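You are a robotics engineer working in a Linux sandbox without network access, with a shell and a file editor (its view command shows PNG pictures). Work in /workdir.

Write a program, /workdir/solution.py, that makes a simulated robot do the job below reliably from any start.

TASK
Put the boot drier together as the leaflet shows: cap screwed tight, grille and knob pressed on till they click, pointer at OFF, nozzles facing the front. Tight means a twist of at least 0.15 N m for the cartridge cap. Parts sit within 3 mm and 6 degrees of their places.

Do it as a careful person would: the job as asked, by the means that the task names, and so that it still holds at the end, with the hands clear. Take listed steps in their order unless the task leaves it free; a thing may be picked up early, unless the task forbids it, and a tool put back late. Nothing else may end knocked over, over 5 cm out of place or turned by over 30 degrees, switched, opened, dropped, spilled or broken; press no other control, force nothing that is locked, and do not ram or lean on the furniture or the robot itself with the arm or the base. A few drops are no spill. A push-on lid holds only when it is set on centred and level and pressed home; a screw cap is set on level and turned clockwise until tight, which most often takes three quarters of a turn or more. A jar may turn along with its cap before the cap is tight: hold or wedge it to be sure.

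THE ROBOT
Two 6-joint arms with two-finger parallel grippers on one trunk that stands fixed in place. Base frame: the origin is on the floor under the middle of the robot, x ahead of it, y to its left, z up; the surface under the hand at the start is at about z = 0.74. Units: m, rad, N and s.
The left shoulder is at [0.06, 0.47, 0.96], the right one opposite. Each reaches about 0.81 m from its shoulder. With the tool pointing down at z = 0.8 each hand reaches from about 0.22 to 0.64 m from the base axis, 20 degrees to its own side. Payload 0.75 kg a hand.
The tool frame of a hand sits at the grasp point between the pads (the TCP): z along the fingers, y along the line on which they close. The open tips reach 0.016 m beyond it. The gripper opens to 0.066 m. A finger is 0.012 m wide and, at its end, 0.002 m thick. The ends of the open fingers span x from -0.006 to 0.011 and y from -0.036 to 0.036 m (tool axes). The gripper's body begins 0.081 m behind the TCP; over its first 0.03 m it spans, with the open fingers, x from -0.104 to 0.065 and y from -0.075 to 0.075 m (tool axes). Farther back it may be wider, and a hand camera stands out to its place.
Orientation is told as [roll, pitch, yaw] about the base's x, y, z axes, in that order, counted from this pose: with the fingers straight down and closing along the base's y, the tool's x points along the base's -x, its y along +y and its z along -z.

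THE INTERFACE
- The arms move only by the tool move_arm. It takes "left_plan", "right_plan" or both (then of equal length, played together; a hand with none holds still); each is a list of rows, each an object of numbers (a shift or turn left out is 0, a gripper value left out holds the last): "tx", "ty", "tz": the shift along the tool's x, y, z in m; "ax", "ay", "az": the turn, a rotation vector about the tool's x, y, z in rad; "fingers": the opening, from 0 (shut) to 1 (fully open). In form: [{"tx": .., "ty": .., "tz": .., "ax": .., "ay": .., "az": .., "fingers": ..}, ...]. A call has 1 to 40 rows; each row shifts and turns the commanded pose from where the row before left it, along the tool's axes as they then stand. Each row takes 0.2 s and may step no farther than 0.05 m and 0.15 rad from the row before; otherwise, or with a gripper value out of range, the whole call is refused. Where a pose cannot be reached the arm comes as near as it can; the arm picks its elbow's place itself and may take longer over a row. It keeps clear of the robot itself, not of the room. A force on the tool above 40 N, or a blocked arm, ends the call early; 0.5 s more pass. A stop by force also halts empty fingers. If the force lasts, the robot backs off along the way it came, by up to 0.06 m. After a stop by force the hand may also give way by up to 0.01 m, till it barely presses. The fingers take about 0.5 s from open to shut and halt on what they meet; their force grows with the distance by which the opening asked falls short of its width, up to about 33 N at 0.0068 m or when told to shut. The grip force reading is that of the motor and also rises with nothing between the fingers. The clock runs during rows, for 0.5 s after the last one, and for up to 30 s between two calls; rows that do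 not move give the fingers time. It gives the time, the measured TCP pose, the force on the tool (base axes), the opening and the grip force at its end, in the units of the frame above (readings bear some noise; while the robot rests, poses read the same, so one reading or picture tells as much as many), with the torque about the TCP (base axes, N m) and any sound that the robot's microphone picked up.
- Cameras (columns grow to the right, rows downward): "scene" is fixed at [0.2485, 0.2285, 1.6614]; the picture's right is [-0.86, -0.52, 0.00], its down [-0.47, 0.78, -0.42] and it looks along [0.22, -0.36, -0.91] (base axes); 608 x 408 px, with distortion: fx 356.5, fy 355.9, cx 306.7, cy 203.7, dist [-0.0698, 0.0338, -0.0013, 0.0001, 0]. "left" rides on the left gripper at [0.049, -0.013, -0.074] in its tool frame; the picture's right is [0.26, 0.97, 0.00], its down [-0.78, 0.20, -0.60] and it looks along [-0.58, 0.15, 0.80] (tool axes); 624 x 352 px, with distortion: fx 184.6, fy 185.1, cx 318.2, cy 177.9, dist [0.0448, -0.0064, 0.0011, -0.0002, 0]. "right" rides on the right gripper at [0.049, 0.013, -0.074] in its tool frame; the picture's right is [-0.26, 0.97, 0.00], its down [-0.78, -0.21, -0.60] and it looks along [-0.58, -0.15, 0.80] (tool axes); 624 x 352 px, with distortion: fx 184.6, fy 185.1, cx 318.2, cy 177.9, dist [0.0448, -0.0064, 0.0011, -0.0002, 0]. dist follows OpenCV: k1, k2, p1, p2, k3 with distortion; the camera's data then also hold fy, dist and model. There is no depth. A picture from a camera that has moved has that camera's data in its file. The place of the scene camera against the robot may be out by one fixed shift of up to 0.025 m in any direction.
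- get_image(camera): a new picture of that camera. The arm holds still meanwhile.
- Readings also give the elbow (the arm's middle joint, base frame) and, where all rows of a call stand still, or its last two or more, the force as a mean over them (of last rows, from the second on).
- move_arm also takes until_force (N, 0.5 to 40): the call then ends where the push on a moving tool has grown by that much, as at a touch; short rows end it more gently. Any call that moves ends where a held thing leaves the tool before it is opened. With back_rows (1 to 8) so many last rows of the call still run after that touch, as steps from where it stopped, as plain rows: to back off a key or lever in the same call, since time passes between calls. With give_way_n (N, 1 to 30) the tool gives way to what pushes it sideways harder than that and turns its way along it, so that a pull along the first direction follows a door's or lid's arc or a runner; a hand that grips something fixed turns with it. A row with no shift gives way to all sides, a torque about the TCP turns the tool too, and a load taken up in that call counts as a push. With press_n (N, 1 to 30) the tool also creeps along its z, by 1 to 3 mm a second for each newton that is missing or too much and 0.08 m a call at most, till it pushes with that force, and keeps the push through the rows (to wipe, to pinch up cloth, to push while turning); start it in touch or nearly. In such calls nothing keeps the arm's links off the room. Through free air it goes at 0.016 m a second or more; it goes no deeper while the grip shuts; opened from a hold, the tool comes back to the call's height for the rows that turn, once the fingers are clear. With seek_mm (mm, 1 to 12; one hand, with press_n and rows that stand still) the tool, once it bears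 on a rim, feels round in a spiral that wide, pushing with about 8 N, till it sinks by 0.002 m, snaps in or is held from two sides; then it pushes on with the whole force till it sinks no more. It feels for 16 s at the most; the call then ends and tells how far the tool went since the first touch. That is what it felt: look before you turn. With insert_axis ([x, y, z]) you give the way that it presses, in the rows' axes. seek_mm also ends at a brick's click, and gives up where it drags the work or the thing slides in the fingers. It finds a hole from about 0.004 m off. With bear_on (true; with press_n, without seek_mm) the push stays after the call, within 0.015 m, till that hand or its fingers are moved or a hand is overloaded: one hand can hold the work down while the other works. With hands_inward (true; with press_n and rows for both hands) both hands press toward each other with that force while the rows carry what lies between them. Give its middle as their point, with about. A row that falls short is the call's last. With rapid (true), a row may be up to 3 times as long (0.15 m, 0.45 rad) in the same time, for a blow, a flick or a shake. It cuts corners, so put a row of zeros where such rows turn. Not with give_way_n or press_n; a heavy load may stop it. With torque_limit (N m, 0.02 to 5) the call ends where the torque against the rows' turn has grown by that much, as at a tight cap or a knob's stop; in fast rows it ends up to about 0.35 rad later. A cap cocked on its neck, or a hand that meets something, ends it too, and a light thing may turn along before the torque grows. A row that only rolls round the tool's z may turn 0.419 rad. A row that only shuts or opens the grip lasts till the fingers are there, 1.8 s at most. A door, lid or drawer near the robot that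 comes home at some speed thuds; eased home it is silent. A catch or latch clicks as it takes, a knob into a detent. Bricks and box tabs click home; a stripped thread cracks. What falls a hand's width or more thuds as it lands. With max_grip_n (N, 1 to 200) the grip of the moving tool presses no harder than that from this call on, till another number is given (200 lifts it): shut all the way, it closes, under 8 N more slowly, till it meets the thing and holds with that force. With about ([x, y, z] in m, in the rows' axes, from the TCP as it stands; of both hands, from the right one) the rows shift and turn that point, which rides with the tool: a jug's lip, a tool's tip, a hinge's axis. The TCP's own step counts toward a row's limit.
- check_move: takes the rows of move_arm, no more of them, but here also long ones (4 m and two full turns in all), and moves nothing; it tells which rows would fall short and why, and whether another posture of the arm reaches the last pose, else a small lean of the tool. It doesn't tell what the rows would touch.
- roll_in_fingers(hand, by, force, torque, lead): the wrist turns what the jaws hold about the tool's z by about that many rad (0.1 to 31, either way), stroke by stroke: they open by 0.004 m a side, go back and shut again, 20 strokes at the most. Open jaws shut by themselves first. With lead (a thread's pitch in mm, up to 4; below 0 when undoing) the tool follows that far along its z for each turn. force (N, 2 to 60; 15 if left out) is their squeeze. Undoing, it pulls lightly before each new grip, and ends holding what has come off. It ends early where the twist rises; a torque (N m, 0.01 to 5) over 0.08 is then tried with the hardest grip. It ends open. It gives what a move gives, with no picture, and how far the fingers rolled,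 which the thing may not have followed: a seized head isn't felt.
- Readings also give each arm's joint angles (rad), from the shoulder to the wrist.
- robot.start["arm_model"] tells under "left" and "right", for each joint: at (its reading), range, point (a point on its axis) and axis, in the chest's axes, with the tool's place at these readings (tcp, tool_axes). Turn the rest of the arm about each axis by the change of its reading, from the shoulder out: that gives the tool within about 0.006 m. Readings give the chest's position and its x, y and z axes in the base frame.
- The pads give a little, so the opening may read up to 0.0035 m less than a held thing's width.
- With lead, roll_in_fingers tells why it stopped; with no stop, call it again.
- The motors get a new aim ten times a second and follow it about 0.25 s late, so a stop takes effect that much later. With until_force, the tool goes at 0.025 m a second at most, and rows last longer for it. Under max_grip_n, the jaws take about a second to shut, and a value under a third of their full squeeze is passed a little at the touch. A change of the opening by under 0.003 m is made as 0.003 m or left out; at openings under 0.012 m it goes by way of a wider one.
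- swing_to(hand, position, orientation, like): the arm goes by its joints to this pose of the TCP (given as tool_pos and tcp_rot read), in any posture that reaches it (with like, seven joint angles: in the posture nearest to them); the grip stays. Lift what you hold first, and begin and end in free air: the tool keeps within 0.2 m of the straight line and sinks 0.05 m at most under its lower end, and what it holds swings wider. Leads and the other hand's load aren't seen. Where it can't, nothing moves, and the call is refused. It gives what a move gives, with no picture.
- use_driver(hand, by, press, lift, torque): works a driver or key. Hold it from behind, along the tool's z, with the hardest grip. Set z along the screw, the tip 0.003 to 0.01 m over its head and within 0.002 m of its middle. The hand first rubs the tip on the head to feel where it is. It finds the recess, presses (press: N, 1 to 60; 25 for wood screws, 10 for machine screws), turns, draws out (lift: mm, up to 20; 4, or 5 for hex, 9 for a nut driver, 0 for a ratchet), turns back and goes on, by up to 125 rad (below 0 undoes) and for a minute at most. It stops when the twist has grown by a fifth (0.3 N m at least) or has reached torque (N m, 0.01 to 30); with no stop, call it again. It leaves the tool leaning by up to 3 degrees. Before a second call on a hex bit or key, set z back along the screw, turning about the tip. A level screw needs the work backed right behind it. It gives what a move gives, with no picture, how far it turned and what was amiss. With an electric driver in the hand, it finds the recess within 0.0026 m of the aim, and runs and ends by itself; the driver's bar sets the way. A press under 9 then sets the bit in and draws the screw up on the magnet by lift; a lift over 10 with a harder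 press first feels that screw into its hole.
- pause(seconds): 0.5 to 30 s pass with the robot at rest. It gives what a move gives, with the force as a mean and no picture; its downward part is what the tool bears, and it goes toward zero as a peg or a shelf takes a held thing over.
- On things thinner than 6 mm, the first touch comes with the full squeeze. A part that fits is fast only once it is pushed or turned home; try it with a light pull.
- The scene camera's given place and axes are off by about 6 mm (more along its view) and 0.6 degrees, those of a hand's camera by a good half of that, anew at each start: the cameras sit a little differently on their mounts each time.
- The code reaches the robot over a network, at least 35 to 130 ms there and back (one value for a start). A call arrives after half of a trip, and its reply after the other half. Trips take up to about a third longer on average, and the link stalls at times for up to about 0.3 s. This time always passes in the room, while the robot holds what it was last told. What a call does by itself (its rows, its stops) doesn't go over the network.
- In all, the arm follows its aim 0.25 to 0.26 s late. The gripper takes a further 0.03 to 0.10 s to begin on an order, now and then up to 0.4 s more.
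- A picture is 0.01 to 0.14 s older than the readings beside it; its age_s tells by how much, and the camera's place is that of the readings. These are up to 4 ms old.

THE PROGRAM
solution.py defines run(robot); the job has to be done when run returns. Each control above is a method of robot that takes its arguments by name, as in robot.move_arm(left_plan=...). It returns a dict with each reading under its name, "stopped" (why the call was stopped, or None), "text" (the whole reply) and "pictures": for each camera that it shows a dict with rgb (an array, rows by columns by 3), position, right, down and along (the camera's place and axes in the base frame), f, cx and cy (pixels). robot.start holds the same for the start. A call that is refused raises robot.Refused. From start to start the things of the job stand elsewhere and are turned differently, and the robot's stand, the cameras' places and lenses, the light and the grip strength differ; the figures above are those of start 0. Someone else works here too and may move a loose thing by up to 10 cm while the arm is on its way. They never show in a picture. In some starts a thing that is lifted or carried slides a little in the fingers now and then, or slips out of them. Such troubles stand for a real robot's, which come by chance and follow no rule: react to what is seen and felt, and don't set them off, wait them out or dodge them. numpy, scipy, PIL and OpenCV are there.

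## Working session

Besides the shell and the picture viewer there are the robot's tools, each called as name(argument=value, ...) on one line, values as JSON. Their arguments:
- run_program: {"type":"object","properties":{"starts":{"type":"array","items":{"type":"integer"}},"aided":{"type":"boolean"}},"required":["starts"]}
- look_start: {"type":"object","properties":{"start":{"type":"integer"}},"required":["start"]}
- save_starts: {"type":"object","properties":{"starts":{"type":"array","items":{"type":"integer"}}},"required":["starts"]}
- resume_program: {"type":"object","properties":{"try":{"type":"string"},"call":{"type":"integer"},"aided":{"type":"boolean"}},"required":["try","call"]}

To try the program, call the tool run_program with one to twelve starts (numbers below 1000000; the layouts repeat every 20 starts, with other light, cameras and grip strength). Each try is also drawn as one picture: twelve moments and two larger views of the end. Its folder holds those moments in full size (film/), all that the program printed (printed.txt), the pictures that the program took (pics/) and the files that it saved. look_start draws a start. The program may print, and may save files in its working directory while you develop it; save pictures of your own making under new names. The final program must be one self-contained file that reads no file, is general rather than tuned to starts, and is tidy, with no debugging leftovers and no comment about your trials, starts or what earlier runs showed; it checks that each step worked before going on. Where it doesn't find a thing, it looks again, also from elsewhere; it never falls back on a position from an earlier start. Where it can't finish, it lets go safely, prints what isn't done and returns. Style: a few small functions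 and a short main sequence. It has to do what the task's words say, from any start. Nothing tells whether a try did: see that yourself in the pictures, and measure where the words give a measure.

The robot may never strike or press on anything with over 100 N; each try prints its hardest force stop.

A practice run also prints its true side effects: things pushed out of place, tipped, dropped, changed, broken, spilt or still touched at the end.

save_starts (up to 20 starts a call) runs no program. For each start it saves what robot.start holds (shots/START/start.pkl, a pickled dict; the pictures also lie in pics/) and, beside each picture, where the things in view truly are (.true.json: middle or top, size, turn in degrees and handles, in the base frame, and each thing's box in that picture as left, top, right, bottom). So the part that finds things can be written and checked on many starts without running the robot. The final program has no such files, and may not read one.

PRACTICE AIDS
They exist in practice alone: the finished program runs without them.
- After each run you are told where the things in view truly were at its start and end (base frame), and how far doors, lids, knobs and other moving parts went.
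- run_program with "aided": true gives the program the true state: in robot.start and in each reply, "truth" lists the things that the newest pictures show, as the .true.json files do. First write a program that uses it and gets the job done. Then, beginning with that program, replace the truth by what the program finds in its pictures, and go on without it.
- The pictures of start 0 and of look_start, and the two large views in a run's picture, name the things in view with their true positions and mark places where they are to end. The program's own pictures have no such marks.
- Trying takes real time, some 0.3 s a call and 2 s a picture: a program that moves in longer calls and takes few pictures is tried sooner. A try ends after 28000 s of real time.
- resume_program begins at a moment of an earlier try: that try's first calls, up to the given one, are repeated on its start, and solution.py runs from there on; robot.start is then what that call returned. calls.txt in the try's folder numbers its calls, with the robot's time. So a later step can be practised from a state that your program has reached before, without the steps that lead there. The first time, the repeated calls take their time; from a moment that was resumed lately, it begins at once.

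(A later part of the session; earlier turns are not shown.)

```bash
cd /workdir; ls; wc -l src/*; cat src/i_job.py
```

```text
b1.py
b2.py
b3.py
cal0.py
cal1.pkl
dbg.py
dev.py
e1.py
e10.py
e11.py
e2.py
e3.py
e4.py
e5.py
e6.py
e7.py
e8.py
e9.py
ed.py
f1.py
f2.py
f3.py
fit.py
geo.py
k1.py
k2.py
k3.py
k4.py
kin.py
lg.py
lib0.py
masks0.pkl
mount.pkl
o1.txt
o2.txt
p1.py
p2.py
pics
plot.py
pm.py
res.py
res0.pkl
res1.pkl
res2.pkl
runs
sheet.py
shots
solution.py
src
src_v1
start0
sv.py
t1.py
t10.py
t11.py
t12.py
t13.py
t14.py
t15.py
t16.py
t17.py
t18.py
t19.py
t2.py
t20.py
t21.py
t22.py
t23.py
t24.py
t25.py
t26.py
t27.py
t3.py
t4.py
t5.py
t6.py
t7.py
t8.py
t9.py
truth.py
v
views0.pkl
x0.py
x1.py
   81 src/a_geo.py
  134 src/b_shapes.py
  181 src/c_view.py
   42 src/d_kin.py
  135 src/e_arm.py
  107 src/f_parts.py
  274 src/g_plan.py
  160 src/h_find.py
  413 src/i_job.py
 1527 total

# ---------------------------------------------------------------- getting about and looking

def travel(arm, scene, q):
    """Takes the hand, and what it holds, to the posture q by a clear way."""
    load = apply(arm.held, arm.part.corners) if arm.part else NO_POINTS
    path = route(arm, arm.q, q, scene.blocks(arm.part), arm.opening, load)
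    insist(arm, arm.follow(path) if path else "there is no clear way")


def insist(arm, stopped):
    """Makes sure that a move went through and that the hand still holds its part."""
    if arm.part and arm.opening < max(arm.grip.width - 5 * MM, 1.5 * MM):
        part, arm.part = arm.part, None
        part.pose = arm.tool() @ arm.held
        part.lose()
        raise Trouble("the " + part.name + " is not in the fingers")
    if stopped:
        raise Trouble("the " + arm.hand + " hand stopped: " + stopped)


def resting(arm):
    return np.array([-0.25 * arm.side, -0.55, 1.75, 0, 1.85, -0.25 * arm.side])


def make_way(arms, scene, busy=None):
    for arm in arms:
        if arm is not busy and np.abs(arm.q - resting(arm)).max() > 0.15:
            travel(arm, scene, resting(arm))


def look_at(arms, scene, point, yaw):
    """A view of a point of the bench from about that direction; None if no hand gets there."""
    blocks = scene.blocks()
    for height, turn, lean, arm in itertools.product((0.17, 0.22, 0.28), (0, 30, -30), (0, 15, -15),
                                                     sorted(arms, key=lambda arm: arm.side * point[0])):
        q = arm.joints(facing(*point[:2], yaw + turn, lean, height))
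        if strain(q) < 1 and min(room(arm, q, blocks, WIDE)) > 25 * MM and route(arm, arm.q, q, blocks, arm.opening):
            make_way(arms, scene, arm)
            travel(arm, scene, q)
            return arm.look()


def search(arms, scene, views):
    """Looks for the parts whose place is not known: where they were last, then all over the bench."""
    last = [(part.lost_at, yaw) for part in scene.parts if part.lost_at is not None for yaw in (0, 80, -80)]
    everywhere = [(point, yaw) for yaw in (0, 80) for point in lattice(span(0.24, 0.16), (-0.11, 0.11))]
    for k, (point, yaw) in enumerate(last + everywhere):
        if all(part.pose is not None for part in scene.parts):
            return
        view = look_at(arms, scene, point, yaw)
        views = views[-13:] + [view] * bool(view)
        if len(views) > 1:
            find_missing(views, scene)


def survey(arms, scene):
    """Calibrates both arms and finds the leaflet and the parts."""
    views = []
    for arm in arms:
        arm.follow([resting(arm)])
    for arm in arms:
        views += tour(arm)
        arm.follow([resting(arm)])
    front = np.mean([apply(arm.mount @ inv(arm.shoulder), [0.165, 0, BENCH]) for arm in arms], 0)
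    scene.stand = flat(*front[:2], np.arctan2(*(arms[1].mount - arms[0].mount)[1::-1, 3]))
    scene.leaflet = find_leaflet(views, scene)
    find_missing(views, scene)
    search(arms, scene, views)


def sight_part(view, scene, part, reach):
    """Corrects the part's pose by a close view; it is lost if the view doesn't show it there."""
    screens, turns = scene.screens(part), span(8 * DEG if part.turns < ROUND else 0, 4 * DEG)
    guesses = likely_poses([view], part.shape, [flat(*part.pose[:2, 3], turn) @ pose(part.pose[:3, 3] * UP, part.pose[:3, :3])
                                                for turn in turns], lattice(span(reach, MM), span(reach, MM), [0]), screens, blur=1.2)
    fit = best_fit(view, part.shape, guesses, [0.01, 0.01, MM, 0.005, 0.005, 0.2 if len(turns) > 1 else 1e-3], screens)
    LOG('   sight %.2f %d' % (fit.score, fit.count), fm(inv(part.pose) @ fit.pose), pic=(view, part, fit.pose, 'sight'))  #D
    if fit.count > 25:
        if fit.score < 0.45:
            part.lose()
            raise Trouble("the " + part.name + " is no longer where it was")
        part.pose = fit.pose


def sight_load(view, arm):
    """Corrects where the part sits in the fingers."""
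    shape, T, pinch = arm.part.shape, arm.tool() @ arm.held, arm.grip.pinch
    spin = 0.15 if shape is KNOB else 0.02
    fit = Fit(view, shape, T, [1.5 * MM, 2 * MM, MM, 0.015, 0.015, spin], pivot=pinch, reaches=(6, 4, 3, 2, 2))
    tipped = [T @ pinch @ pose(R=rot(1, angle)) @ inv(pinch) for angle in span(20 * DEG, 5 * DEG)]
    slides = lattice(span(12 * MM, 1.5 * MM), [0], span(12 * MM, 1.5 * MM)) @ (T @ pinch)[:3, :3].T
    slid = best_fit(view, shape, likely_poses([view], shape, tipped, slides), [4 * MM, MM, 4 * MM, 0.02, 0.1, spin],
                    pivot=pinch)
    LOG('   held %.2f %d' % (fit.score, fit.count), fm(inv(T @ pinch) @ fit.pose @ pinch), 'slid %.2f %d' % (slid.score, slid.count), fm(inv(T @ pinch) @ slid.pose @ pinch), '!SLID' * (slid.score > fit.score + 0.06), pic=(view, arm.part, fit.pose, 'held'))  #D
    arm.held = inv(arm.tool()) @ (slid if slid.score > fit.score + 0.06 else fit).pose


def sight_drier(view, scene, part, T):
    """The drier's pose by a close view, most exact at the place of the part, which is now at T."""
    about, shape = pose(part.place[:3, 3] + UP * part.depth), scene.assembly()
    screens = np.concatenate([apply(T, part.shape.triangles), scene.screens(part, fitted=False)])
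    guesses = likely_poses([view], shape, [scene.drier], lattice(*[span(4 * MM, MM)] * 3), screens, blur=1.0)
    fit = best_fit(view, shape, [scene.drier] + guesses, [2 * MM] * 3 + [0.008] * 3, screens, pivot=about)
    LOG('   drier %.2f %d' % (fit.score, fit.count), fm(inv(scene.drier @ about) @ fit.pose @ about))  #D
    if fit.score < 0.5 and fit.count > 60:
        guesses = [scene.drier @ flat(0, 0, yaw) for yaw in span(12 * DEG, 2 * DEG)]
        likely = likely_poses([view], shape, guesses, lattice(span(0.1, 3 * MM), span(0.1, 3 * MM), [0]), screens)
        moved = best_fit(view, shape, likely, [0.01, 0.01, 2 * MM, 0.008, 0.008, 0.1], screens, pivot=about)
        LOG('   !drier moved? %.2f %d' % (moved.score, moved.count), fm(inv(scene.drier) @ moved.pose))  #D
        if moved.score > fit.score + 0.15:
            fit = moved
            scene.move_drier(flat(*fit.pose[:2, 3], yaw_of(fit.pose)))
    return fit.pose


def offset_from_place(view, scene, part, place):
    """Finds a part near a place on the drier; gives its shifts and turns from that place."""
    home = sight_drier(view, scene, part, part.pose) @ place
    screens, shifts = scene.screens(part), lattice(*[span(6 * MM, 1.5 * MM)] * 2, span(part.depth + 2 * MM, 2 * MM))
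    spin = 0.1 if part.turns < ROUND else 1e-3
    fit = Fit(view, part.shape, home, [MM] * 3 + [0.015, 0.015, spin], screens)
    other = best_fit(view, part.shape, likely_poses([view], part.shape, [home], shifts, screens) + [home],
                     [4 * MM] * 3 + [0.1, 0.1, spin], screens, reaches=(6, 4, 3, 2, 2))
    LOG('   after %.2f %d' % (fit.score, fit.count), fm(inv(home) @ fit.pose), 'other %.2f %d' % (other.score, other.count), fm(inv(home) @ other.pose), pic=(view, part, fit.pose, 'after'))  #D
    fit = other if other.score > fit.score + 0.1 else fit
    part.pose = fit.pose
    return untwist(inv(home) @ fit.pose) if fit.score > 0.4 else np.full(6, np.inf)


def in_place(arm, scene, part, high=0.0, turn=5 * DEG):
    """Whether the part is in its place, or that high above it; in doubt it looks again from farther off."""
    for again in (False, True):
        if again:
            arm.line(backed(arm.tool(), 25 * MM))
        off = offset_from_place(arm.look(), scene, part, raised(part.place, high))
        if norm(off[:2]) < 3 * MM and off[2] < 2.5 * MM and norm(off[3:5]) < 4.5 * DEG and abs(off[5]) < turn:
            return True
    return False


# ---------------------------------------------------------------- handling a part

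TWIST = 0.25  # N m; the cap is tight from 0.15 on


def take(arm, scene, part, grip):
    """Closes in on the part in short steps, looking before each, then grips and lifts it."""
    arm.jaws(grip.open)
    travel(arm, scene, arm.joints(backed(part.pose @ grip.pose)))
    for gap, reach in ((52, 12), (34, 4), (16, 4), (0, 4)):
        sight_part(arm.look(), scene, part, reach * MM)
        T = backed(part.pose @ grip.pose, gap * MM)
        insist(arm, arm.line(T) if gap else arm.settle(T, backed(T, 10 * MM), (2.5 * MM, 2 * MM), TIP))
        LOG('   at', gap, arm.miss(T) * 1000)  #D
    if norm(arm.miss(T, TIP)) > 6 * MM:
        raise Trouble("the hand doesn't get to the " + part.name)
    arm.jaws(0)
    LOG('   shut %.1f of %.1f' % (arm.opening / MM, grip.width / MM))  #D
    if not -4.5 * MM < arm.opening - grip.width < 3 * MM:
        arm.jaws(grip.open)
        part.lose()
        raise Trouble("the fingers missed the " + part.name)
    pinch = apply(inv(part.pose @ grip.pinch), apply(arm.tool(), TIP))
    centred = pose((part.pose @ grip.pinch)[:3, 1] * pinch[1]) @ part.pose
    arm.part, arm.grip, arm.held = part, grip, inv(arm.tool()) @ centred
    insist(arm, arm.line(raised(arm.tool(), 20 * MM + part.depth * on_drier(part.pose))))


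def let_go(arm):
    """Opens the fingers a little and draws them back."""
    part, arm.part = arm.part, None
    part.pose = arm.tool() @ arm.held
    arm.jaws(arm.grip.width + 12 * MM)
    arm.line(backed(arm.tool()))


def height(arm, seat):
    """How far the part's foot is above where it would be with the tool at seat."""
    return arm.miss(seat, arm.held[:3, 3])[2]


def lower(arm, seat):
    """Lowers the part till it bears on something."""
    if height(arm, seat) > 7 * MM:
        arm.line(raised(seat, 4 * MM), 4 * MM, touching=True)
    arm.push(4, 4)
    LOG('   lower %.1f' % (height(arm, seat) / MM), arm.reply[arm.hand + '_wrist_force'])  #D
    insist(arm, None)


def set_down(arm, scene, goal):
    """Stands the part on the bench."""
    part = arm.part
    travel(arm, scene, arm.joints(raised(goal, 25 * MM) @ inv(arm.held)))
    sight_load(arm.look(), arm)
    T = goal @ inv(arm.held)
    insist(arm, arm.settle(raised(T, 7 * MM), raised(T, 17 * MM), (4 * MM, 3 * MM)))
    lower(arm, T)
    let_go(arm)
    part.pose = flat(*part.pose[:2, 3], yaw_of(part.pose))
    sight_part(arm.look(), scene, part, 12 * MM)


def sight_seat(arm, scene):
    """The tool's pose with the held part home in its place, by a new look at both."""
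    view, part = arm.look(), arm.part
    sight_load(view, arm)
    return sight_drier(view, scene, part, arm.tool() @ arm.held) @ part.place @ inv(arm.held)


def insert(arm, scene):
    """Brings the part over its place and feels it in; gives the tool's pose with the part home."""
    part = arm.part
    clear = part.depth + (23 if part.fastening == "screw" else 11) * MM
    travel(arm, scene, arm.joints(raised(scene.drier @ part.place, clear + 14 * MM) @ inv(arm.held)))
    seat = sight_seat(arm, scene)
    for _ in range(4):
        insist(arm, arm.line(raised(seat, clear)))
        seat = sight_seat(arm, scene)
        rim = raised(seat, part.depth)
        insist(arm, arm.settle(raised(rim, 3 * MM), raised(rim, 12 * MM), (0.8 * MM, 4 * MM), arm.held[:3, 3]))
        arm.line(raised(rim, -6 * MM), 3 * MM, touching=True)
        LOG('   dip', arm.miss(rim, arm.held[:3, 3]) * 1000, arm.reply[arm.hand + '_wrist_force'])  #D
        if height(arm, rim) > -2.5 * MM:
            arm.push(8, seek_mm=4)
            LOG('   seek', arm.miss(rim, arm.held[:3, 3]) * 1000)  #D
        insist(arm, None)
        if height(arm, rim) < -2.5 * MM:
            if not part.fastening:
                lower(arm, seat)
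            if part.fastening or height(arm, seat) < part.depth / 2:
                return seat
    raise Trouble("the " + part.name + " doesn't go in")


# ---------------------------------------------------------------- fastening

def press(arm, forces):
    """Presses down harder each time till something clicks; tells whether it has."""
    for force in forces:
        if not arm.clicked:
            arm.push(force, 6)
            LOG('   press', force, arm.tool()[:3, 3] * 1000, arm.reply[arm.hand + '_wrist_force'], arm.clicked)  #D
    arm.push(2)
    return arm.clicked


def straighten(arm, scene):
    """Turns the held part, loose in its place, till it points the right way."""
    for _ in range(3):
        home, now = sight_seat(arm, scene) @ arm.held, arm.tool() @ arm.held
        askew = yaw_of(inv(home) @ now)
        LOG('   askew %.1f' % (askew / DEG), fm(inv(home) @ now))  #D
        if abs(askew) < 1.5 * DEG or arm.clicked:
            return
        arm.line(now @ flat(0, 0, -askew) @ inv(arm.held), touching=True)


def press_on_top(arms, scene, part):
    """Presses the loose part with shut fingertips on its middle; tells whether it clicked."""
    arm, grip = Planner(arms, scene, part).pressing()
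    LOG('   on top', arm.hand, grip.desc)  #D
    make_way(arms, scene, arm)
    travel(arm, scene, arm.joints(backed(part.pose @ grip.pose, 50 * MM)))
    if not in_place(arm, scene, part, high=2 * MM, turn=(2.5 if part.turns == 1 else 4) * DEG):
        raise Trouble("the " + part.name + " doesn't sit right for pressing")
    T, arm.clicked = part.pose @ grip.pose, False
    arm.jaws(0)
    insist(arm, arm.settle(T, raised(T, 10 * MM), (1.2 * MM, 3 * MM), TIP))
    LOG('   from', arm.tool()[:3, 3] * 1000)  #D
    press(arm, (14, 22, 30, 30))
    arm.line(backed(T))
    arm.jaws(WIDE)
    return arm, arm.clicked


def click_home(arms, arm, scene):
    """Presses the part on till it clicks: in the grip as hard as that holds, then from above."""
    part = arm.part
    straighten(arm, scene)
    clicked = press(arm, (12, 18) if part.shape is KNOB else (14, 22, 30))
    let_go(arm)
    if not clicked:
        part.pose = scene.drier @ part.place
        arm, clicked = press_on_top(arms, scene, part)
    if not clicked:
        in_place(arm, scene, part)
        raise Trouble("the " + part.name + " doesn't click")
    return arm


def roll(arm, angle):
    """Turns the wrist; gives how far it went, and whether the twist stopped it."""
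    before = arm.q[5]
    stopped = arm.follow([arm.q + np.eye(6)[5] * angle], 14 * MM, True, torque_limit=TWIST if angle > 0 else 4 * TWIST)
    LOG('   stroke %.2f' % (arm.q[5] - before), arm.tool()[:3, 3] * 1000, arm.reply[arm.hand + '_torque'], arm.reply[arm.hand + '_wrist_force'], '%.1f' % (arm.opening / MM))  #D
    return arm.q[5] - before, "torque" in str(stopped)


def stroke(arm, home, angle):
    """Takes a new hold on the cap and turns it clockwise by that angle."""
    start = home @ flat(0, 0, angle / 2) @ arm.grip.pose
    arm.jaws(arm.grip.width + 14 * MM)
    arm.follow([arm.joints(raised(start, 10 * MM))])
    arm.settle(start, raised(start, 10 * MM), (1.5 * MM, 3.5 * MM))
    arm.jaws(0)
    return roll(arm, angle)


def screw_tight(arm, scene, seat):
    """Turns the cap till it stands up to the twist twice in a row; a cap that binds too high is undone."""
    part, home = arm.part, seat @ arm.held
    strokes = [roll(arm, STROKE / 2) if seat[2, 2] < -np.cos(2.5 * DEG) else (0, False)]
    tight = False
    while not tight and len(strokes) < 10:
        strokes.append(stroke(arm, home, STROKE))
        tight = strokes[-2][1] and strokes[-1][1] and strokes[-1][0] < 0.5
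    let_go(arm)
    part.pose = home
    if in_place(arm, scene, part) and tight:
        return
    for _ in range(min(int(sum(turn for turn, _ in strokes) / STROKE) + 1, 5)):
        stroke(arm, home, -STROKE)
    arm.part = part
    let_go(arm)
    part.pose = home
    in_place(arm, scene, part)
    raise Trouble("the " + part.name + " doesn't screw down")


def fit_part(arms, arm, scene):
    """Puts the held part in its place, fastens it, and checks it."""
    part, arm.clicked = arm.part, False
    seat = insert(arm, scene)
    if part.fastening == "screw":
        screw_tight(arm, scene, seat)
    elif part.fastening == "click":
        part.askew = not in_place(click_home(arms, arm, scene), scene, part, turn=6 * DEG)
    else:
        let_go(arm)
        if not in_place(arm, scene, part):
            raise Trouble("the " + part.name + " is not in its place")
    part.pose, part.fitted = scene.drier @ part.place, True


# ---------------------------------------------------------------- the job

def put_aside(arm, scene):
    """Stands the held part on a free place of the bench."""
    arm.line(raised(arm.tool(), arm.part.depth + 20 * MM))
    planner, here = Planner([arm], scene, arm.part), arm.tool() @ arm.held
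    for spot in planner.free_poses():
        cost, goal = planner.leaving(arm, arm.grip, spot)
        if cost < 3 and planner.passable(arm, arm.grip, raised(here, -20 * MM), goal):
            return set_down(arm, scene, goal)
    arm.push(4)
    let_go(arm)


def recover(arms, scene):
    """After trouble: puts down what is held, lifts the hands clear, and looks for what is lost."""
    for arm in arms:
        if arm.part:
            put_aside(arm, scene)
        if min(room(arm, arm.q, scene.blocks(), arm.opening)) < 20 * MM:
            arm.line(backed(arm.tool(), 50 * MM))
    search(arms, scene, [])


def assemble(arms, scene, name):
    """Fits the parts of that name."""
    for _ in range(10):
        parts = [part for part in scene.parts if part.name == name and not part.fitted]
        if not parts:
            return
        if any(part.pose is None for part in parts):
            raise Trouble("the " + name + " is not to be found")
        SNAP(arms, scene)  #D
        carry = next_carry(arms, scene, parts)
        arm, part, attempt = carry.arm, carry.part, carry.part.pose @ carry.grip.pose
        LOG(part.name, arm.hand, carry.grip.desc, 'cost %.1f' % carry.cost, 'to', np.r_[carry.goal[:3, 3] * 1000, yaw_of(carry.goal) / DEG])  #D
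        try:
            make_way(arms, scene, arm)
            take(arm, scene, part, carry.grip)
            if on_drier(carry.goal):
                twin = min(parts, key=lambda twin: norm(apply(scene.drier, twin.place[:3, 3]) - carry.goal[:3, 3]))
                twin.place, part.place = part.place, inv(scene.drier) @ carry.goal
                fit_part(arms, arm, scene)
            else:
                set_down(arm, scene, carry.goal)
        except Trouble as trouble:
            print("Trying again:", trouble)
            part.failed.append((arm.hand, attempt))
            SNAP(arms, scene)  #D
            recover(arms, scene)
    raise Trouble("the " + name + " could not be fitted")


def run(robot):
    robot = Spy(robot)  #D
    arms, scene = [Arm(robot, hand) for hand in ("left", "right")], Scene()
    try:
        survey(arms, scene)
        for name in dict.fromkeys(part.name for part in scene.parts):
            assemble(arms, scene, name)
    except Trouble as trouble:
        print("Stopped:", trouble)
    finally:  #D
        DUMP(arms, scene)  #D
    make_way(arms, scene)
    undone = [part.name for part in scene.parts if not part.fitted or part.askew]
    print("Not done: " + ", ".join(undone) if undone else "The boot drier is put together.")
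```

```bash
cd /workdir; cat lg.py; cat dbg.py; cat ed.py; cat dev.py; ls runs | tail -20
```

```text
import sys,re
# lg.py RUN name [regex to hide]
L=open(f'/workdir/runs/{sys.argv[1]}/log.txt').read().split('\n');on=False;hide=sys.argv[3] if len(sys.argv)>3 else r' (at|sight|settle) '
for l in L:
    if re.match(r' *\d+ \w.* (left|right) angle',l):on=re.search(sys.argv[2],l[:20])
    if on and not re.search(hide,l):print(re.sub(r' +',' ',l).replace('[ ','[').replace(' ]',']').replace('; the commanded pose is now the measured one',';M').replace('(the readings are from after the stop)','')[:210])
import pickle,time
CALLS=[0];PICS=[];TEXT=[];TRUE={};T0=time.time()
np.set_printoptions(precision=1,suppress=True,linewidth=170)
def fm(T):x=untwist(T);return np.r_[x[:3]*1000,x[3:]/DEG].round(1)
def LOG(*a,pic=None):
    if pic:
        v,p,T,tag=pic;PICS.append(dict(tag=tag,name=p.name,pic=v.picture,cam=v.camera,fingers=v.fingers,T=T,call=CALLS[0]));a+=('#%d'%(len(PICS)-1),)
    TEXT.append('%3d '%CALLS[0]+' '.join(map(str,a)))
def DUMP(arms,scene):
    open('log.txt','w').write('\n'.join(TEXT)+'\n')
    st=[{k:v for k,v in a.__dict__.items() if k in('mount','offsets','tweak','eye','wood','hand','shoulder')} for a in arms]
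    pickle.dump(PICS,open('log.pkl','wb'));pickle.dump((st,scene.drier,scene.leaflet,scene.stand,START),open('state.pkl','wb'))
    pickle.dump(SNAPS,open('snap.pkl','wb'))
    print('calls',CALLS[0],'real %.0f s'%(time.time()-T0))
START=[];SNAPS={}
def SNAP(arms,scene):
    A=[{k:v for k,v in a.__dict__.items() if k not in('robot','reply','part','grip')} for a in arms]
    for a,d in zip(arms,A):d['part']=a.part and scene.parts.index(a.part);d['gripd']=a.grip and dict(a.grip.__dict__)
    SNAPS[CALLS[0]]=pickle.loads(pickle.dumps(dict(arms=A,scene={k:v for k,v in scene.__dict__.items() if k!='parts'},parts=[{k:getattr(p,k) for k in('pose','place','fitted','lost_at','failed')} for p in scene.parts])))
_print=print
def print(*a):_print(*a);TEXT.append('%3d >>> '%CALLS[0]+' '.join(map(str,a)))
class Spy:
    def __init__(s,r):s.r=r;s.start=r.start;s.Refused=r.Refused
    def __getattr__(s,n):
        def f(**kw):
            r=getattr(s.r,n)(**kw);CALLS[0]+=1
            if n!='get_image':
                x=[l for l in r['text'].split('\n') if 'out of reach' in l or not l.startswith(('t:','left','right','chest','stops so far'))]
                if x:LOG('      [%s]'%n,' / '.join(x)[:300])
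            return r
        return f
def sub(f,a,b):
    f=f if '.' in f else [x for x in __import__('glob').glob('/workdir/src/*.py') if x.split('/')[-1][0]==f][0]
    s=open(f).read();assert s.count(a)==1,(f,a,s.count(a));open(f,'w').write(s.replace(a,b))
def block(f,a,b,new):
    f=f if '.' in f else [x for x in __import__('glob').glob('/workdir/src/*.py') if x.split('/')[-1][0]==f][0]
    s=open(f).read();i=s.index(a);j=s.index(b,i) if b else len(s);open(f,'w').write(s[:i]+new+s[j:])
import pickle,time,sys,glob,json,os,re
MODS=['a_geo','b_shapes','c_view','d_kin','e_arm','f_parts','g_plan','h_find','i_job']
def load(g,n=99):
    g['LOG']=lambda *a,**k:None
    for m in MODS[:n]:
        if os.path.exists(f'/workdir/src/{m}.py'): exec(compile(open(f'/workdir/src/{m}.py').read(),f'/workdir/src/{m}.py','exec'),g)
    g['np'].set_printoptions(precision=4,suppress=True,linewidth=170)
def build(n,extra):
    s=''.join(open(f'/workdir/src/{m}.py').read().rstrip('\n')+'\n\n' for m in MODS[:n])
    if not extra:s=''.join(l for l in s.splitlines(True) if not l.rstrip().endswith('#D')).rstrip('\n')+'\n'
    for e in extra: s+='\n'+open('/workdir/'+e).read()
    open('/workdir/solution.py','w').write(s)
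if __name__=='__main__': build(int(sys.argv[1]),sys.argv[2:])
016_start45
016_start46
016_start47
016_start48
016_start49
017_start44
017_start52
018_start44
019_start61
019_start63
019_start78
019_start79
020_start64
020_start65
020_start66
020_start67
020_start68
020_start69
020_start70
020_start71
```

```bash
cd /workdir; python3 lg.py 020_start69 "cap|cart" " (at|sight) "; cat runs/020_start69/printed.txt | tail -30
```

```text
107 cartridge left angle 60 w 25 h 44 aside 0 ahead 0 lean 15 open 41 cost 0.2 to [-97. -40. 30. 45.]
117 settle [-0.3 -0.1 0.1]
118 shut 23.4 of 25.0
121 held 0.84 104 [-0.1 0.2 0.4 0. 0.2 0.] slid 0.84 105 [-0.2 0.2 0.5 0. 0.2 0.] #19
121 drier 0.87 777 [0.4 1.1 1.2 -0.1 -0. 0.1]
123 held 0.80 106 [-0. 0.1 -0.1 -0.1 0. 0.] slid 0.80 104 [-0.1 0.1 0. -0.1 0. 0.1] #20
123 drier 0.84 769 [0.6 1. 1.3 -0.2 -0.1 0.1]
124 settle [-1.3 -0.9 0.3]
125 settle [-1.8 0.3 -2.1]
126 settle [-1.4 2.1 1.]
127 settle [1. -0.8 0.3]
129 dip [-0.4 0.4 -5.9] [0.0, -0.1, 3.7]
131 lower 0.5 [-1.7, 0.7, 15.5]
134 drier 0.78 640 [0.3 1.1 0.5 0.1 -0.3 0.1]
134 after 0.88 53 [0.2 0.4 1. 0. 0. -0.] other 0.92 54 [-0.2 -1.6 3.2 -0.9 -0.1 0.] #21
134 cap left angle 255 w 42 h 17 aside -2 ahead 0 lean 0 open 58 cost 0.0 to [-97. -40. 60.5 135.]
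144 settle [0.3 0.1 0.3]
145 shut 40.1 of 42.0
148 held 0.65 157 [-1. 0.1 0.5 0.4 -0.3 -0.4] slid 0.65 158 [-1. 0.1 0.7 0.5 -0.3 -0.3] #26
148 drier 0.88 548 [0.4 1.2 1.4 -0.1 0.1 -0.1]
150 held 0.64 157 [0.1 -0. -0.2 0.3 -0.1 -0.2] slid 0.64 157 [0.1 -0. -0.2 0.2 -0.2 -0.2] #27
150 drier 0.92 593 [0.3 1.1 1.5 -0. 0.1 -0.1]
151 settle [0.3 0.3 1.4]
152 dip [-0.1 -0.3 -4.2] [-0.8, 1.1, 9.4]
153 stroke 1.56 [-96.5 -39.7 96.2] [0.2, 0.05, 0.06] [-4.2, 3.7, 12.1] 39.5
156 settle [0.1 1.4 2.4]
158 stroke 3.14 [-95.9 -40.6 91.9] [-0.5, -0.4, 0.1] [-8.0, 2.1, 2.0] 39.4
161 settle [1.2 0.6 4.3]
162 settle [-0.4 -1.1 -0.]
164 stroke 3.13 [-97.7 -38.5 90.3] [-0.24, 0.14, 0.08] [1.2, -0.3, 2.8] 39.2
167 settle [1.3 -1.7 -0.4]
168 settle [-0.5 1.9 4.7]
169 settle [0.1 1.1 -0.1]
171 stroke 3.14 [-96.5 -39.7 89.6] [-0.56, -0.2, 0.08] [-4.0, 2.9, 4.5] 39.2
174 settle [0.1 1.1 3.7]
175 settle [-1.1 -1.1 -3.1]
176 settle [0.6 1.1 1.5]
178 [move_arm] stopped in row 20 (left hand): the torque grew by the amount asked;M
178 stroke 1.50 [-96.4 -39.1 92.3] [-0.19, -0.03, 0.0] [0.5, 0.9, 0.8] 39.2
181 settle [-0.3 1. 4.1]
182 settle [-0.6 -0.2 -1.3]
184 [move_arm] stopped in row 21 (left hand): the held thing left the tool;M
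184 stroke 1.59 [-111.9 -38.5 90.3] [-0.09, -0.09, 0.01] [-1.8, 1.6, 1.6] 0.0
187 settle [4.6 -3.4 4.6]
188 settle [4.9 -2.1 2.5]
189 settle [2. 1.1 2.8]
190 settle [0. 1.5 2.6]
193 [move_arm] stopped in row 3 (left hand): the torque grew by the amount asked;M
193 stroke 0.04 [-94.7 -38.3 94.6] [0.01, 0.2, -0.14] [-2.6, 0.8, 3.0] 31.1
196 settle [-4.1 0. -1.7]
197 settle [0.7 -0.5 0.5]
199 [move_arm] stopped in row 29 (left hand): the torque grew by the amount asked;M
199 stroke 2.28 [-97.6 -49.8 89.7] [-0.04, -0.21, -0.08] [-4.4, 3.9, -0.1] 0.0
202 settle [-0.7 -1.6 1.3]
203 settle [-0. 0.2 1.1]
205 stroke 3.14 [-98.6 -39.9 89.8] [-0.2, -0.16, 0.06] [-4.3, 4.2, 1.4] 0.0
208 settle [-0.3 -0.1 2.5]
210 stroke 3.15 [-98.8 -39.7 91.] [0.07, 0.03, 0.02] [-2.2, 0.1, 1.9] 0.0
213 drier 0.22 956 [4.5 -2.9 3.6 0.3 -0.1 -0.2]
213 !drier moved? 0.77 1153 [0.8 23.5 1.7 0.1 -0.1 -12.9]
213 after 0.80 122 [0.2 0.3 0.8 -0.2 0.2 -0.] other 0.82 121 [-0.3 0.3 1.1 -0.4 1.4 0.] #28
216 settle [-0. -0.7 -0.4]
218 stroke -3.15 [-97.8 -40.7 89.1] [-0.15, -0.22, -0.05] [-6.9, 5.6, 2.1] 0.0
221 settle [1.6 -0.3 2.2]
222 settle [-0.6 0.1 1.7]
224 stroke -3.13 [-97.7 -40.6 90.1] [0.14, 0.14, -0.06] [-0.9, 1.4, 2.9] 0.0
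227 settle [-0.1 -0. 0.4]
229 stroke -3.14 [-95.1 -41.6 90.1] [-0.17, -0.12, -0.01] [-1.3, 1.9, 1.4] 0.0
232 settle [0.1 0.3 3.]
234 stroke -3.15 [-96.7 -39.7 91.9] [-0.16, -0.17, 0.02] [-4.9, 4.4, 1.6] 0.0
237 settle [-0.9 0.6 3.4]
239 stroke -3.14 [-98.2 -39.3 91.9] [0.1, 0.19, -0.02] [0.0, -0.9, 2.3] 0.0
242 drier 0.35 699 [2.5 6.1 4. 0.5 0.4 -0.]
242 !drier moved? 0.73 698 [6. 9. 0.9 0.7 0. -1.8]
242 after 0.95 61 [0.6 0. 0.6 0.1 0. 0.] other 0.96 61 [0.6 0.1 0.9 0.4 -0.2 -0.] #29
242 >>> Trying again: the cap doesn't screw down
242 cap left angle 0 w 42 h 17 aside -2 ahead 0 lean 0 open 58 cost 0.0 to [-95.2 16.9 60.5 30.3]
252 settle [-2.9 -0.4 -2.4]
253 settle [0.9 -0.6 -1.3]
254 shut 40.1 of 42.0
256 [move_arm] stopped in row 16 (left hand): the arm was blocked;M
256 >>> Trying again: the left hand stopped: stopped in row 16 (left hand): the arm was blocked;M

Trying again: the cap doesn't screw down
Trying again: the left hand stopped: stopped in row 16 (left hand): the arm was blocked; the commanded pose is now the measured one
Stopped: the left hand stopped: stopped in row 4 (left hand): the force on the tool passed its limit at 40 N (the readings are from after the stop); the commanded pose is now the measured one
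calls 258 real 639 s
Traceback (most recent call last):
  File "solution.py", line 1531, in run
    make_way(arms, scene)
    ~~~~~~~~^^^^^^^^^^^^^
  File "solution.py", line 1149, in make_way
    travel(arm, scene, resting(arm))
    ~~~~~~^^^^^^^^^^^^^^^^^^^^^^^^^^
  File "solution.py", line 1128, in travel
    insist(arm, arm.follow(path) if path else "there is no clear way")
    ~~~~~~^^^^^^^^^^^^^^^^^^^^^^^^^^^^^^^^^^^^^^^^^^^^^^^^^^^^^^^^^^^^
  File "solution.py", line 1139, in insist
    raise Trouble("the " + arm.hand + " hand stopped: " + stopped)
<run_path>.Trouble: the left hand stopped: stopped in row 5 (left hand): the force on the tool passed its limit at 40 N (the readings are from after the stop); the commanded pose is now the measured one
```

```bash
cd /workdir; cat src/a_geo.py src/d_kin.py src/e_arm.py src/f_parts.py
```

```text
"""Puts the boot drier together as its leaflet shows.

All places are in the drier's own frame as it stands at the start: x to its right, y to its
back, z up from the bench. Each arm is calibrated against the drier with its hand camera, and
every part is located by fitting a shape to the edges in that camera's pictures.
"""
import itertools

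import cv2
import numpy as np
from scipy.optimize import least_squares
from scipy.spatial.transform import Rotation

MM = 0.001
DEG = np.pi / 180
UP = np.array([0.0, 0.0, 1.0])


class Trouble(Exception):
    """A step did not work out."""


# ---------------------------------------------------------------- poses

def rot(axis, angle):
    """Rotation matrix about axis 0, 1 or 2."""
    i, j = (axis + 1) % 3, (axis + 2) % 3
    R = np.eye(3)
    R[i, i] = R[j, j] = np.cos(angle)
    R[j, i] = np.sin(angle)
    R[i, j] = -R[j, i]
    return R


def pose(p=(0, 0, 0), R=np.eye(3)):
    T = np.eye(4)
    T[:3, :3], T[:3, 3] = R, p
    return T


def flat(x, y, yaw=0.0, z=0.0):
    return pose((x, y, z), rot(2, yaw))


def inv(T):
    return pose(-T[:3, :3].T @ T[:3, 3], T[:3, :3].T)


def apply(T, points):
    return np.asarray(points) @ T[:3, :3].T + T[:3, 3]


def twist(x):
    """Pose from a shift and a rotation vector."""
    return pose(x[:3], Rotation.from_rotvec(x[3:]).as_matrix())


def untwist(T):
    return np.r_[T[:3, 3], Rotation.from_matrix(T[:3, :3]).as_rotvec()]


def raised(T, height):
    return pose(UP * height) @ T


def yaw_of(T):
    return np.arctan2(T[1, 0], T[0, 0])


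def lattice(*axes):
    return np.stack(np.meshgrid(*axes, indexing="ij"), -1).reshape(-1, len(axes))


def span(reach, step):
    n = int(round(reach / step))
    return np.arange(-n, n + 1) * step


def norm(v):
    return np.linalg.norm(v, axis=-1)


# ---------------------------------------------------------------- an arm's joints

LIMITS = np.array([[-3.05, -1.81, 0.04, -3.05, 0.0, -3.05], [3.05, 1.22, 3.1, 3.05, 2.19, 3.05]])
UPPER, CRANK, FORE, HAND = 0.30584, 0.1958, 0.3, 0.1998  # link lengths; the upper arm is cranked
FLANGE = rot(1, np.pi / 2)


def forward(q):
    """Pose of the tool in the shoulder's frame."""
    fore = rot(2, q[0]) @ rot(1, q[1] + q[2] - np.pi / 2)
    R = fore @ rot(0, q[3]) @ rot(1, q[4]) @ rot(0, q[5]) @ FLANGE
    return pose(elbow_at(q) + FORE * fore[:, 0] + HAND * R[:, 2], R)


def elbow_at(q):
    return UPPER * (rot(2, q[0]) @ rot(1, q[1] + CRANK))[:, 2]


def inverse(T):
    """Joint angles for a tool pose in the shoulder's frame; the arm is straight if it is too far."""
    wrist = T[:3, 3] - HAND * T[:3, 2]
    bend = np.arccos(np.clip((wrist @ wrist - UPPER ** 2 - FORE ** 2) / (2 * UPPER * FORE), -1, 1))
    waist = np.arctan2(wrist[1], wrist[0])
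    upper = np.arctan2(norm(wrist[:2]), wrist[2]) - np.arctan2(FORE * np.sin(bend), UPPER + FORE * np.cos(bend))
    R = (rot(2, waist) @ rot(1, upper + bend - np.pi / 2)).T @ T[:3, :3] @ FLANGE.T
    return np.array([waist, upper - CRANK, bend + CRANK, np.arctan2(R[1, 0], -R[2, 0]),
                     np.arccos(np.clip(R[0, 0], -1, 1)), np.arctan2(R[0, 1], R[0, 2])])


def rows_through(poses):
    """Rows for move_arm that lead from the first of the poses through the others."""
    return [dict(zip(("tx", "ty", "tz", "ax", "ay", "az"), untwist(inv(a) @ b).tolist()))
            for a, b in zip(poses, poses[1:])]


def between(qa, qb, step, turn):
    """Joint angles on the way from qa to qb, the tool moving about step and turn at most each time."""
    poses = [forward(q) for q in np.linspace(qa, qb, 5)]
    moves = np.array([untwist(inv(a) @ b) for a, b in zip(poses, poses[1:])])
    count = 4 * max(norm(moves[:, :3]).max() / step, norm(moves[:, 3:]).max() / turn)
    return list(np.linspace(qa, qb, int(count) + 2)[1:])

# ---------------------------------------------------------------- an arm

BENCH = 0.74
WIDE = 66 * MM  # the jaws' full opening
DOWN = np.diag([-1.0, 1.0, -1.0])
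PLAY = np.array([5, 31, 13, 5, 6.5, 6]) * 1e-3  # how far each joint's aim can move before friction yields


def camera_pose(picture):
    axes = np.array([picture["right"], picture["down"], picture["along"]]).T
    return pose(picture["position"], Rotation.from_matrix(axes).as_matrix())


class Arm:
    """One arm: its calibration, its hand camera, and moves that make up for the joints' friction."""

    def __init__(self, robot, hand):
        start = robot.start
        self.robot, self.hand, self.side = robot, hand, 1 if hand == "left" else -1
        self.shoulder = pose(np.add(start["arm_model"][hand]["point"][1], start["chest position"]))
        self.part, self.grip, self.held, self.clicked, self.wood = None, None, None, False, np.zeros(2)
        self.note(start)
        self.aim, self.lead, self.way = self.q, np.zeros(6), np.zeros(6)
        self.mount, self.offsets, self.tweak = raised(self.shoulder, -BENCH), np.zeros(6), np.eye(4)
        self.eye = inv(self.shoulder @ forward(self.q)) @ camera_pose(start["pictures"][hand])
        self.locate_eye(start["pictures"][hand])

    def note(self, reply):
        R = Rotation.from_euler("xyz", reply[self.hand + "_tcp_rot"]).as_matrix() @ DOWN
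        self.q = inverse(inv(self.shoulder) @ pose(reply[self.hand + "_tool_pos"], R))
        self.opening, self.reply = reply[self.hand + "_opening"], reply
        self.clicked |= any(sound in str(reply.get("heard")) for sound in ("snap", "click"))

    def tool(self, q=None):
        return self.mount @ forward((self.q if q is None else q) + self.offsets) @ self.tweak

    def joints(self, T):
        return inverse(inv(self.mount) @ T @ inv(self.tweak)) - self.offsets

    def picture(self):
        return self.robot.get_image(camera=self.hand)["pictures"][self.hand]

    def view(self, picture, q=None):
        return View(picture, self.tool(q) @ self.eye, apply(inv(self.eye), finger_hulls(self.opening)), self.wood)

    def look(self):
        return self.view(self.picture())

    def locate_eye(self, picture):
        """Finds where the camera really sits on the hand, from the fingers in its picture."""
        view, marks, told = View(picture, np.eye(4)), finger_marks(self.opening), inv(self.eye)
        guesses = likely_poses([view], marks, [told], lattice(*[span(9 * MM, 0.9 * MM)] * 3), blur=1.0)
        fit = best_fit(view, marks, guesses, [4 * MM] * 3 + [0.3 * DEG] * 3, expected=told, pivot=self.eye)
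        if fit.score > 0.6:
            self.eye = inv(fit.pose)

    def calibrate(self, sightings):
        """Fits the arm's errors to sightings of the drier: (joint angles, camera pose, weight)."""
        spread = np.array([0.04] * 6 + [1, 1, 0.006, 0.008, 0.008, 1] + [0.0015] * 3 + [0.004] * 3)
        level = flat(*self.mount[:2, 3], yaw_of(self.mount), self.shoulder[2, 3] - BENCH)
        noise = np.diag([0.4 * MM] * 3 + [0.0015] * 3) ** 2
        roots = [np.linalg.cholesky(np.linalg.inv(np.linalg.inv(w + np.eye(6)) + noise)).T for _, _, w in sightings]

        def misfit(x):
            self.offsets, self.mount, self.tweak = x[:6], level @ twist(x[6:12]), twist(x[12:])
            return np.concatenate([x / spread] + [root @ untwist(self.tool(q) @ self.eye @ inv(camera))
                                                  for (q, camera, _), root in zip(sightings, roots)])
        misfit(least_squares(misfit, np.zeros(18), loss="soft_l1", f_scale=2, x_scale=spread.clip(0, 0.05)).x)

    def send(self, rows, **options):
        """Plays the rows; tells why they were stopped, if they were."""
        for k in range(0, len(rows), 40):
            self.note(self.robot.move_arm(**{self.hand + "_plan": rows[k:k + 40]}, **options))
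            if self.reply["stopped"] or "out of reach" in self.reply["text"]:
                return self.reply["stopped"] or "out of reach"

    def follow(self, path, step=35 * MM, touching=False, **options):
        """Goes through the joint angles of the path, each joint's aim leading by its play.

        Unless it may be touching something, it learns from where it ends how far the aims must lead.
        """
        aims, q, lag, way = [self.aim], self.q, self.aim - self.q, self.way
        for goal in path:
            moves = np.abs(goal - q) > 0.8e-3
            way = np.where(moves, np.sign(goal - q), way)
            lag = np.where(moves, self.lead + way * PLAY / 2, lag)
            if np.abs(q + lag - aims[-1]).max() > 3e-3:
                aims += between(aims[-1], q + lag, 35 * MM, 0.12)
            before, q = q, np.where(moves, goal, q)
            aims += between(aims[-1], q + lag, step, min(0.12, 6 * step))
        stopped = self.send(rows_through([forward(aim) for aim in aims + aims[-1:]]), **options)
        self.way = way
        if stopped or np.abs(aims[-1] - self.q - lag).max() > 0.08:
            self.lost_aim()
            return stopped
        self.aim, stuck = aims[-1], np.abs(self.q - before) < 0.8e-3
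        self.lead = np.where(moves & (not touching), self.aim - self.q - way * PLAY * np.where(stuck, 0.35, 0.5), self.lead)

    def lost_aim(self):
        """Reckons the aim anew after the robot has changed it by itself."""
        if "now the measured one" in self.reply["text"]:
            self.aim = self.q
        else:
            self.aim, self.lead = self.q + self.way * PLAY / 2, np.zeros(6)

    def line(self, T, step=8 * MM, **options):
        """Moves the tool straight to T."""
        here = self.tool()
        x = untwist(inv(here) @ T)
        parts = int(norm(x[:3]) / max(step, 8 * MM)) + 1
        return self.follow([self.joints(here @ twist(x * (k + 1) / parts)) for k in range(parts)], step, **options)

    def miss(self, T, point=np.zeros(3)):
        """How far a point that rides with the tool is from where it would be with the tool at T."""
        return apply(self.tool(), point) - apply(T, point)

    def settle(self, T, back, within, point=np.zeros(3)):
        """Comes to T; while it misses by more than within (sideways, up), it comes again from back."""
        stopped = self.line(T, 5 * MM)
        for _ in range(4):
            miss = self.miss(T, point)
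            LOG('    settle', miss * 1000)  #D
            if stopped or norm(miss[:2]) < within[0] and abs(miss[2]) < within[1]:
                break
            stopped = self.follow([self.joints(back), self.joints(T)], 6 * MM)
        return stopped

    def push(self, force, rows=3, **options):
        """Lets the robot press straight down with that force."""
        self.send([{"tz": 0.0}] * rows, press_n=force, insert_axis=(-self.tool()[2, :3]).tolist(), **options)
        self.lost_aim()

    def jaws(self, opening):
        self.send([{"fingers": float(np.clip(opening / WIDE, 0, 1))}, {"tz": 0.0}])

# ---------------------------------------------------------------- the parts and their places (mm)

ROUND = 24  # turns at which a round part is tried


class Part:
    """A part: its looks, its place on the drier, how it can be held, and where it is now.

    place is x, y and the height of its foot; it meets its neighbour depth above that. It looks
    the same at so many turns. A grip is: the direction in which the jaws close (degrees from the
    part's y), the width there, the fingertips' place (to the side, ahead, up), and its cost.
    """

    def __init__(self, name, shape, colour, size, place, depth, turns, grips, fastening=None):
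        self.name, self.shape, self.colour, self.turns, self.grips = name, shape, colour, turns, grips
        self.size, self.place, self.depth = np.array(size) * MM, pose(np.array(place) * MM), depth * MM
        self.fastening, self.pose, self.lost_at = fastening, None, None
        self.fitted, self.askew, self.failed = False, False, []
        steps = [np.linspace(-s / 2, s / 2, int(s / 0.02) + 2) for s in self.size]
        self.corners = lattice(*steps) + UP * self.size[2] / 2

    def lose(self):
        self.pose, self.lost_at, self.fitted = None, self.pose[:3, 3], False


def across(angle, width, height, aside=0, cost=0):
    """Grips whose fingertips are up to aside from the part's middle."""
    return [(angle, width, (x, 0, height), cost) for x in np.unique(np.linspace(-aside, aside, 5))]


def all_round(width, *place):
    return [(angle, width, place, 0) for angle in range(0, 180, 360 // ROUND)]


def parts_in_order():
    duct_grips = across(0, 27.5, 140) + across(90, 41.6, 140) + across(0, 36, 110) + across(90, 50, 110)
    nozzle_grips = across(90, 49.5, 12) + across(90, 46.5, 36, cost=1.5)
    return [
        Part("filter", FILTER, GREY, (56, 42, 20), (0, 40.1, 50), 10, 2,
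             across(0, 42, 14, 12) + across(90, 56, 14, 10, cost=1)),
        Part("grille", GRILLE, GREY, (65, 51, 15), (0, 40.1, 60.3), 10.2, 2, across(0, 51, 8, 15), "click"),
        Part("cartridge", CARTRIDGE, GREEN, (25, 25, 50), (*NECK, 30), 40, ROUND, all_round(25, 0, 0, 44)),
        Part("cap", CAP, GREEN, (42, 42, 27), (*NECK, 60.5), 9.5, ROUND, all_round(42, -2, 0, 17), "screw"),
        Part("drip catcher", CATCHER, GREY, (100, 50, 18), (0, -40, 53.5), 6.5, 2, across(0, 50, 13, 25)),
        Part("knob", KNOB, ORANGE, (32, 32, 20), (*SHAFT, 61), 9, 1, all_round(31.5, 0, 0, 10), "click"),
        *[Part("air duct", DUCT, GREY, (50, 36, 159), (x, 40.1, 34), 26, 2, duct_grips) for x in (-80, 80)],
        Part("brace", BRACE, GREY, (214, 40, 14), (0, 40.1, 159), 34, 2,
             across(0, 21.5, 7, 30) + [(90, 5, (0, end, 7), 2) for end in (104.4, -104.4)]),
        *[Part("shoe nozzle", NOZZLE, ORANGE, (50, 44, 69), (x, 40.1, 172), 21, 1, nozzle_grips) for x in (-80, 80)]]


def block(T, size, foot=(0, 0, 0)):
    """A box of that size, standing on the point foot of the frame T."""
    return inv(T @ pose(np.add(foot, UP * size[2] / 2))), np.divide(size, 2)


class Scene:
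    """Where everything is believed to be."""

    def __init__(self):
        self.drier, self.leaflet, self.stand = np.eye(4), flat(0, 0.13), flat(0, -0.2)
        self.parts = parts_in_order()

    def others(self, *without):
        return [part for part in self.parts if part.pose is not None and part not in without]

    def blocks(self, *without):
        """Boxes to keep clear of. Beside the work area, unknown things are allowed for."""
        here, leaning = np.eye(4), pose(R=rot(0, -20 * DEG))
        boxes = [block(here, (3, 3, 1), (0, 0, -1)), block(self.stand, (3, 1, 0.07), (0, -0.5, 0)),
                 block(here, (2, 3, 0.03), (-1.33, 0, 0)), block(here, (2, 3, 0.13), (-1.40, 0, 0)),
                 block(here, (2, 3, 0.025), (1.35, 0, 0)), block(here, (3, 1, 0.5), (0, 0.86, 0)),
                 block(flat(0.72, 0.25) @ leaning, (1, 0.1, 0.305), (0, 0.05, 0)),
                 block(self.leaflet @ leaning, (0.42, 0.1, 0.305), (0, 0.05, 0)),
                 block(self.drier, (0.27, 0.16, TOP)),
                 block(self.drier, (0.028, 0.028, 0.07), np.r_[NECK, 0] * MM),
                 block(self.drier, (0.006, 0.006, 0.07), np.r_[SHAFT, 0] * MM)]
        boxes += [block(part.pose, part.size) for part in self.others(*without)]
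        for part in self.parts:
            if part.lost_at is not None:
                boxes.append(block(flat(*part.lost_at[:2]), part.size + [0.22, 0.22, 0]))
        return tuple(map(np.array, zip(*boxes)))

    def assembly(self):
        """The shape of the drier with all that is on it so far."""
        return Shape(BASE.piece(np.eye(4)), *[part.shape.piece(part.place) for part in self.parts if part.fitted])

    def elbow_room(self, places, *without):
        """How far each place on the bench is from the drier, the leaflet and the other parts."""
        boxes = [block(self.drier, (0.27, 0.16, 1)), block(self.leaflet, (0.42, 0.3, 1), (0, 0.15, 0)),
                 block(self.stand, (3, 1, 1), (0, -0.5, 0))]
        boxes += [block(part.pose, part.size) for part in self.others(*without)]
        return np.min([norm(np.maximum(np.abs(apply(frame, places)) - half, 0)) for frame, half in boxes], 0)

    def screens(self, *without, fitted=True):
        """Triangles that may hide things from a camera; with or without the drier and what is on it."""
        return np.concatenate([apply(self.drier, DECK) if fitted else NO_TRIANGLES] + [
            apply(part.pose, part.shape.triangles) for part in self.others(*without) if fitted or not part.fitted])

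    def move_drier(self, T):
        self.drier = T
        for part in self.parts:
            part.pose = T @ part.place if part.fitted else part.pose


DECK = Shape(skin([oblong(268, 158, 0, 12), oblong(268, 158, 59, 12)], [RIDGE] * 2)).triangles
```

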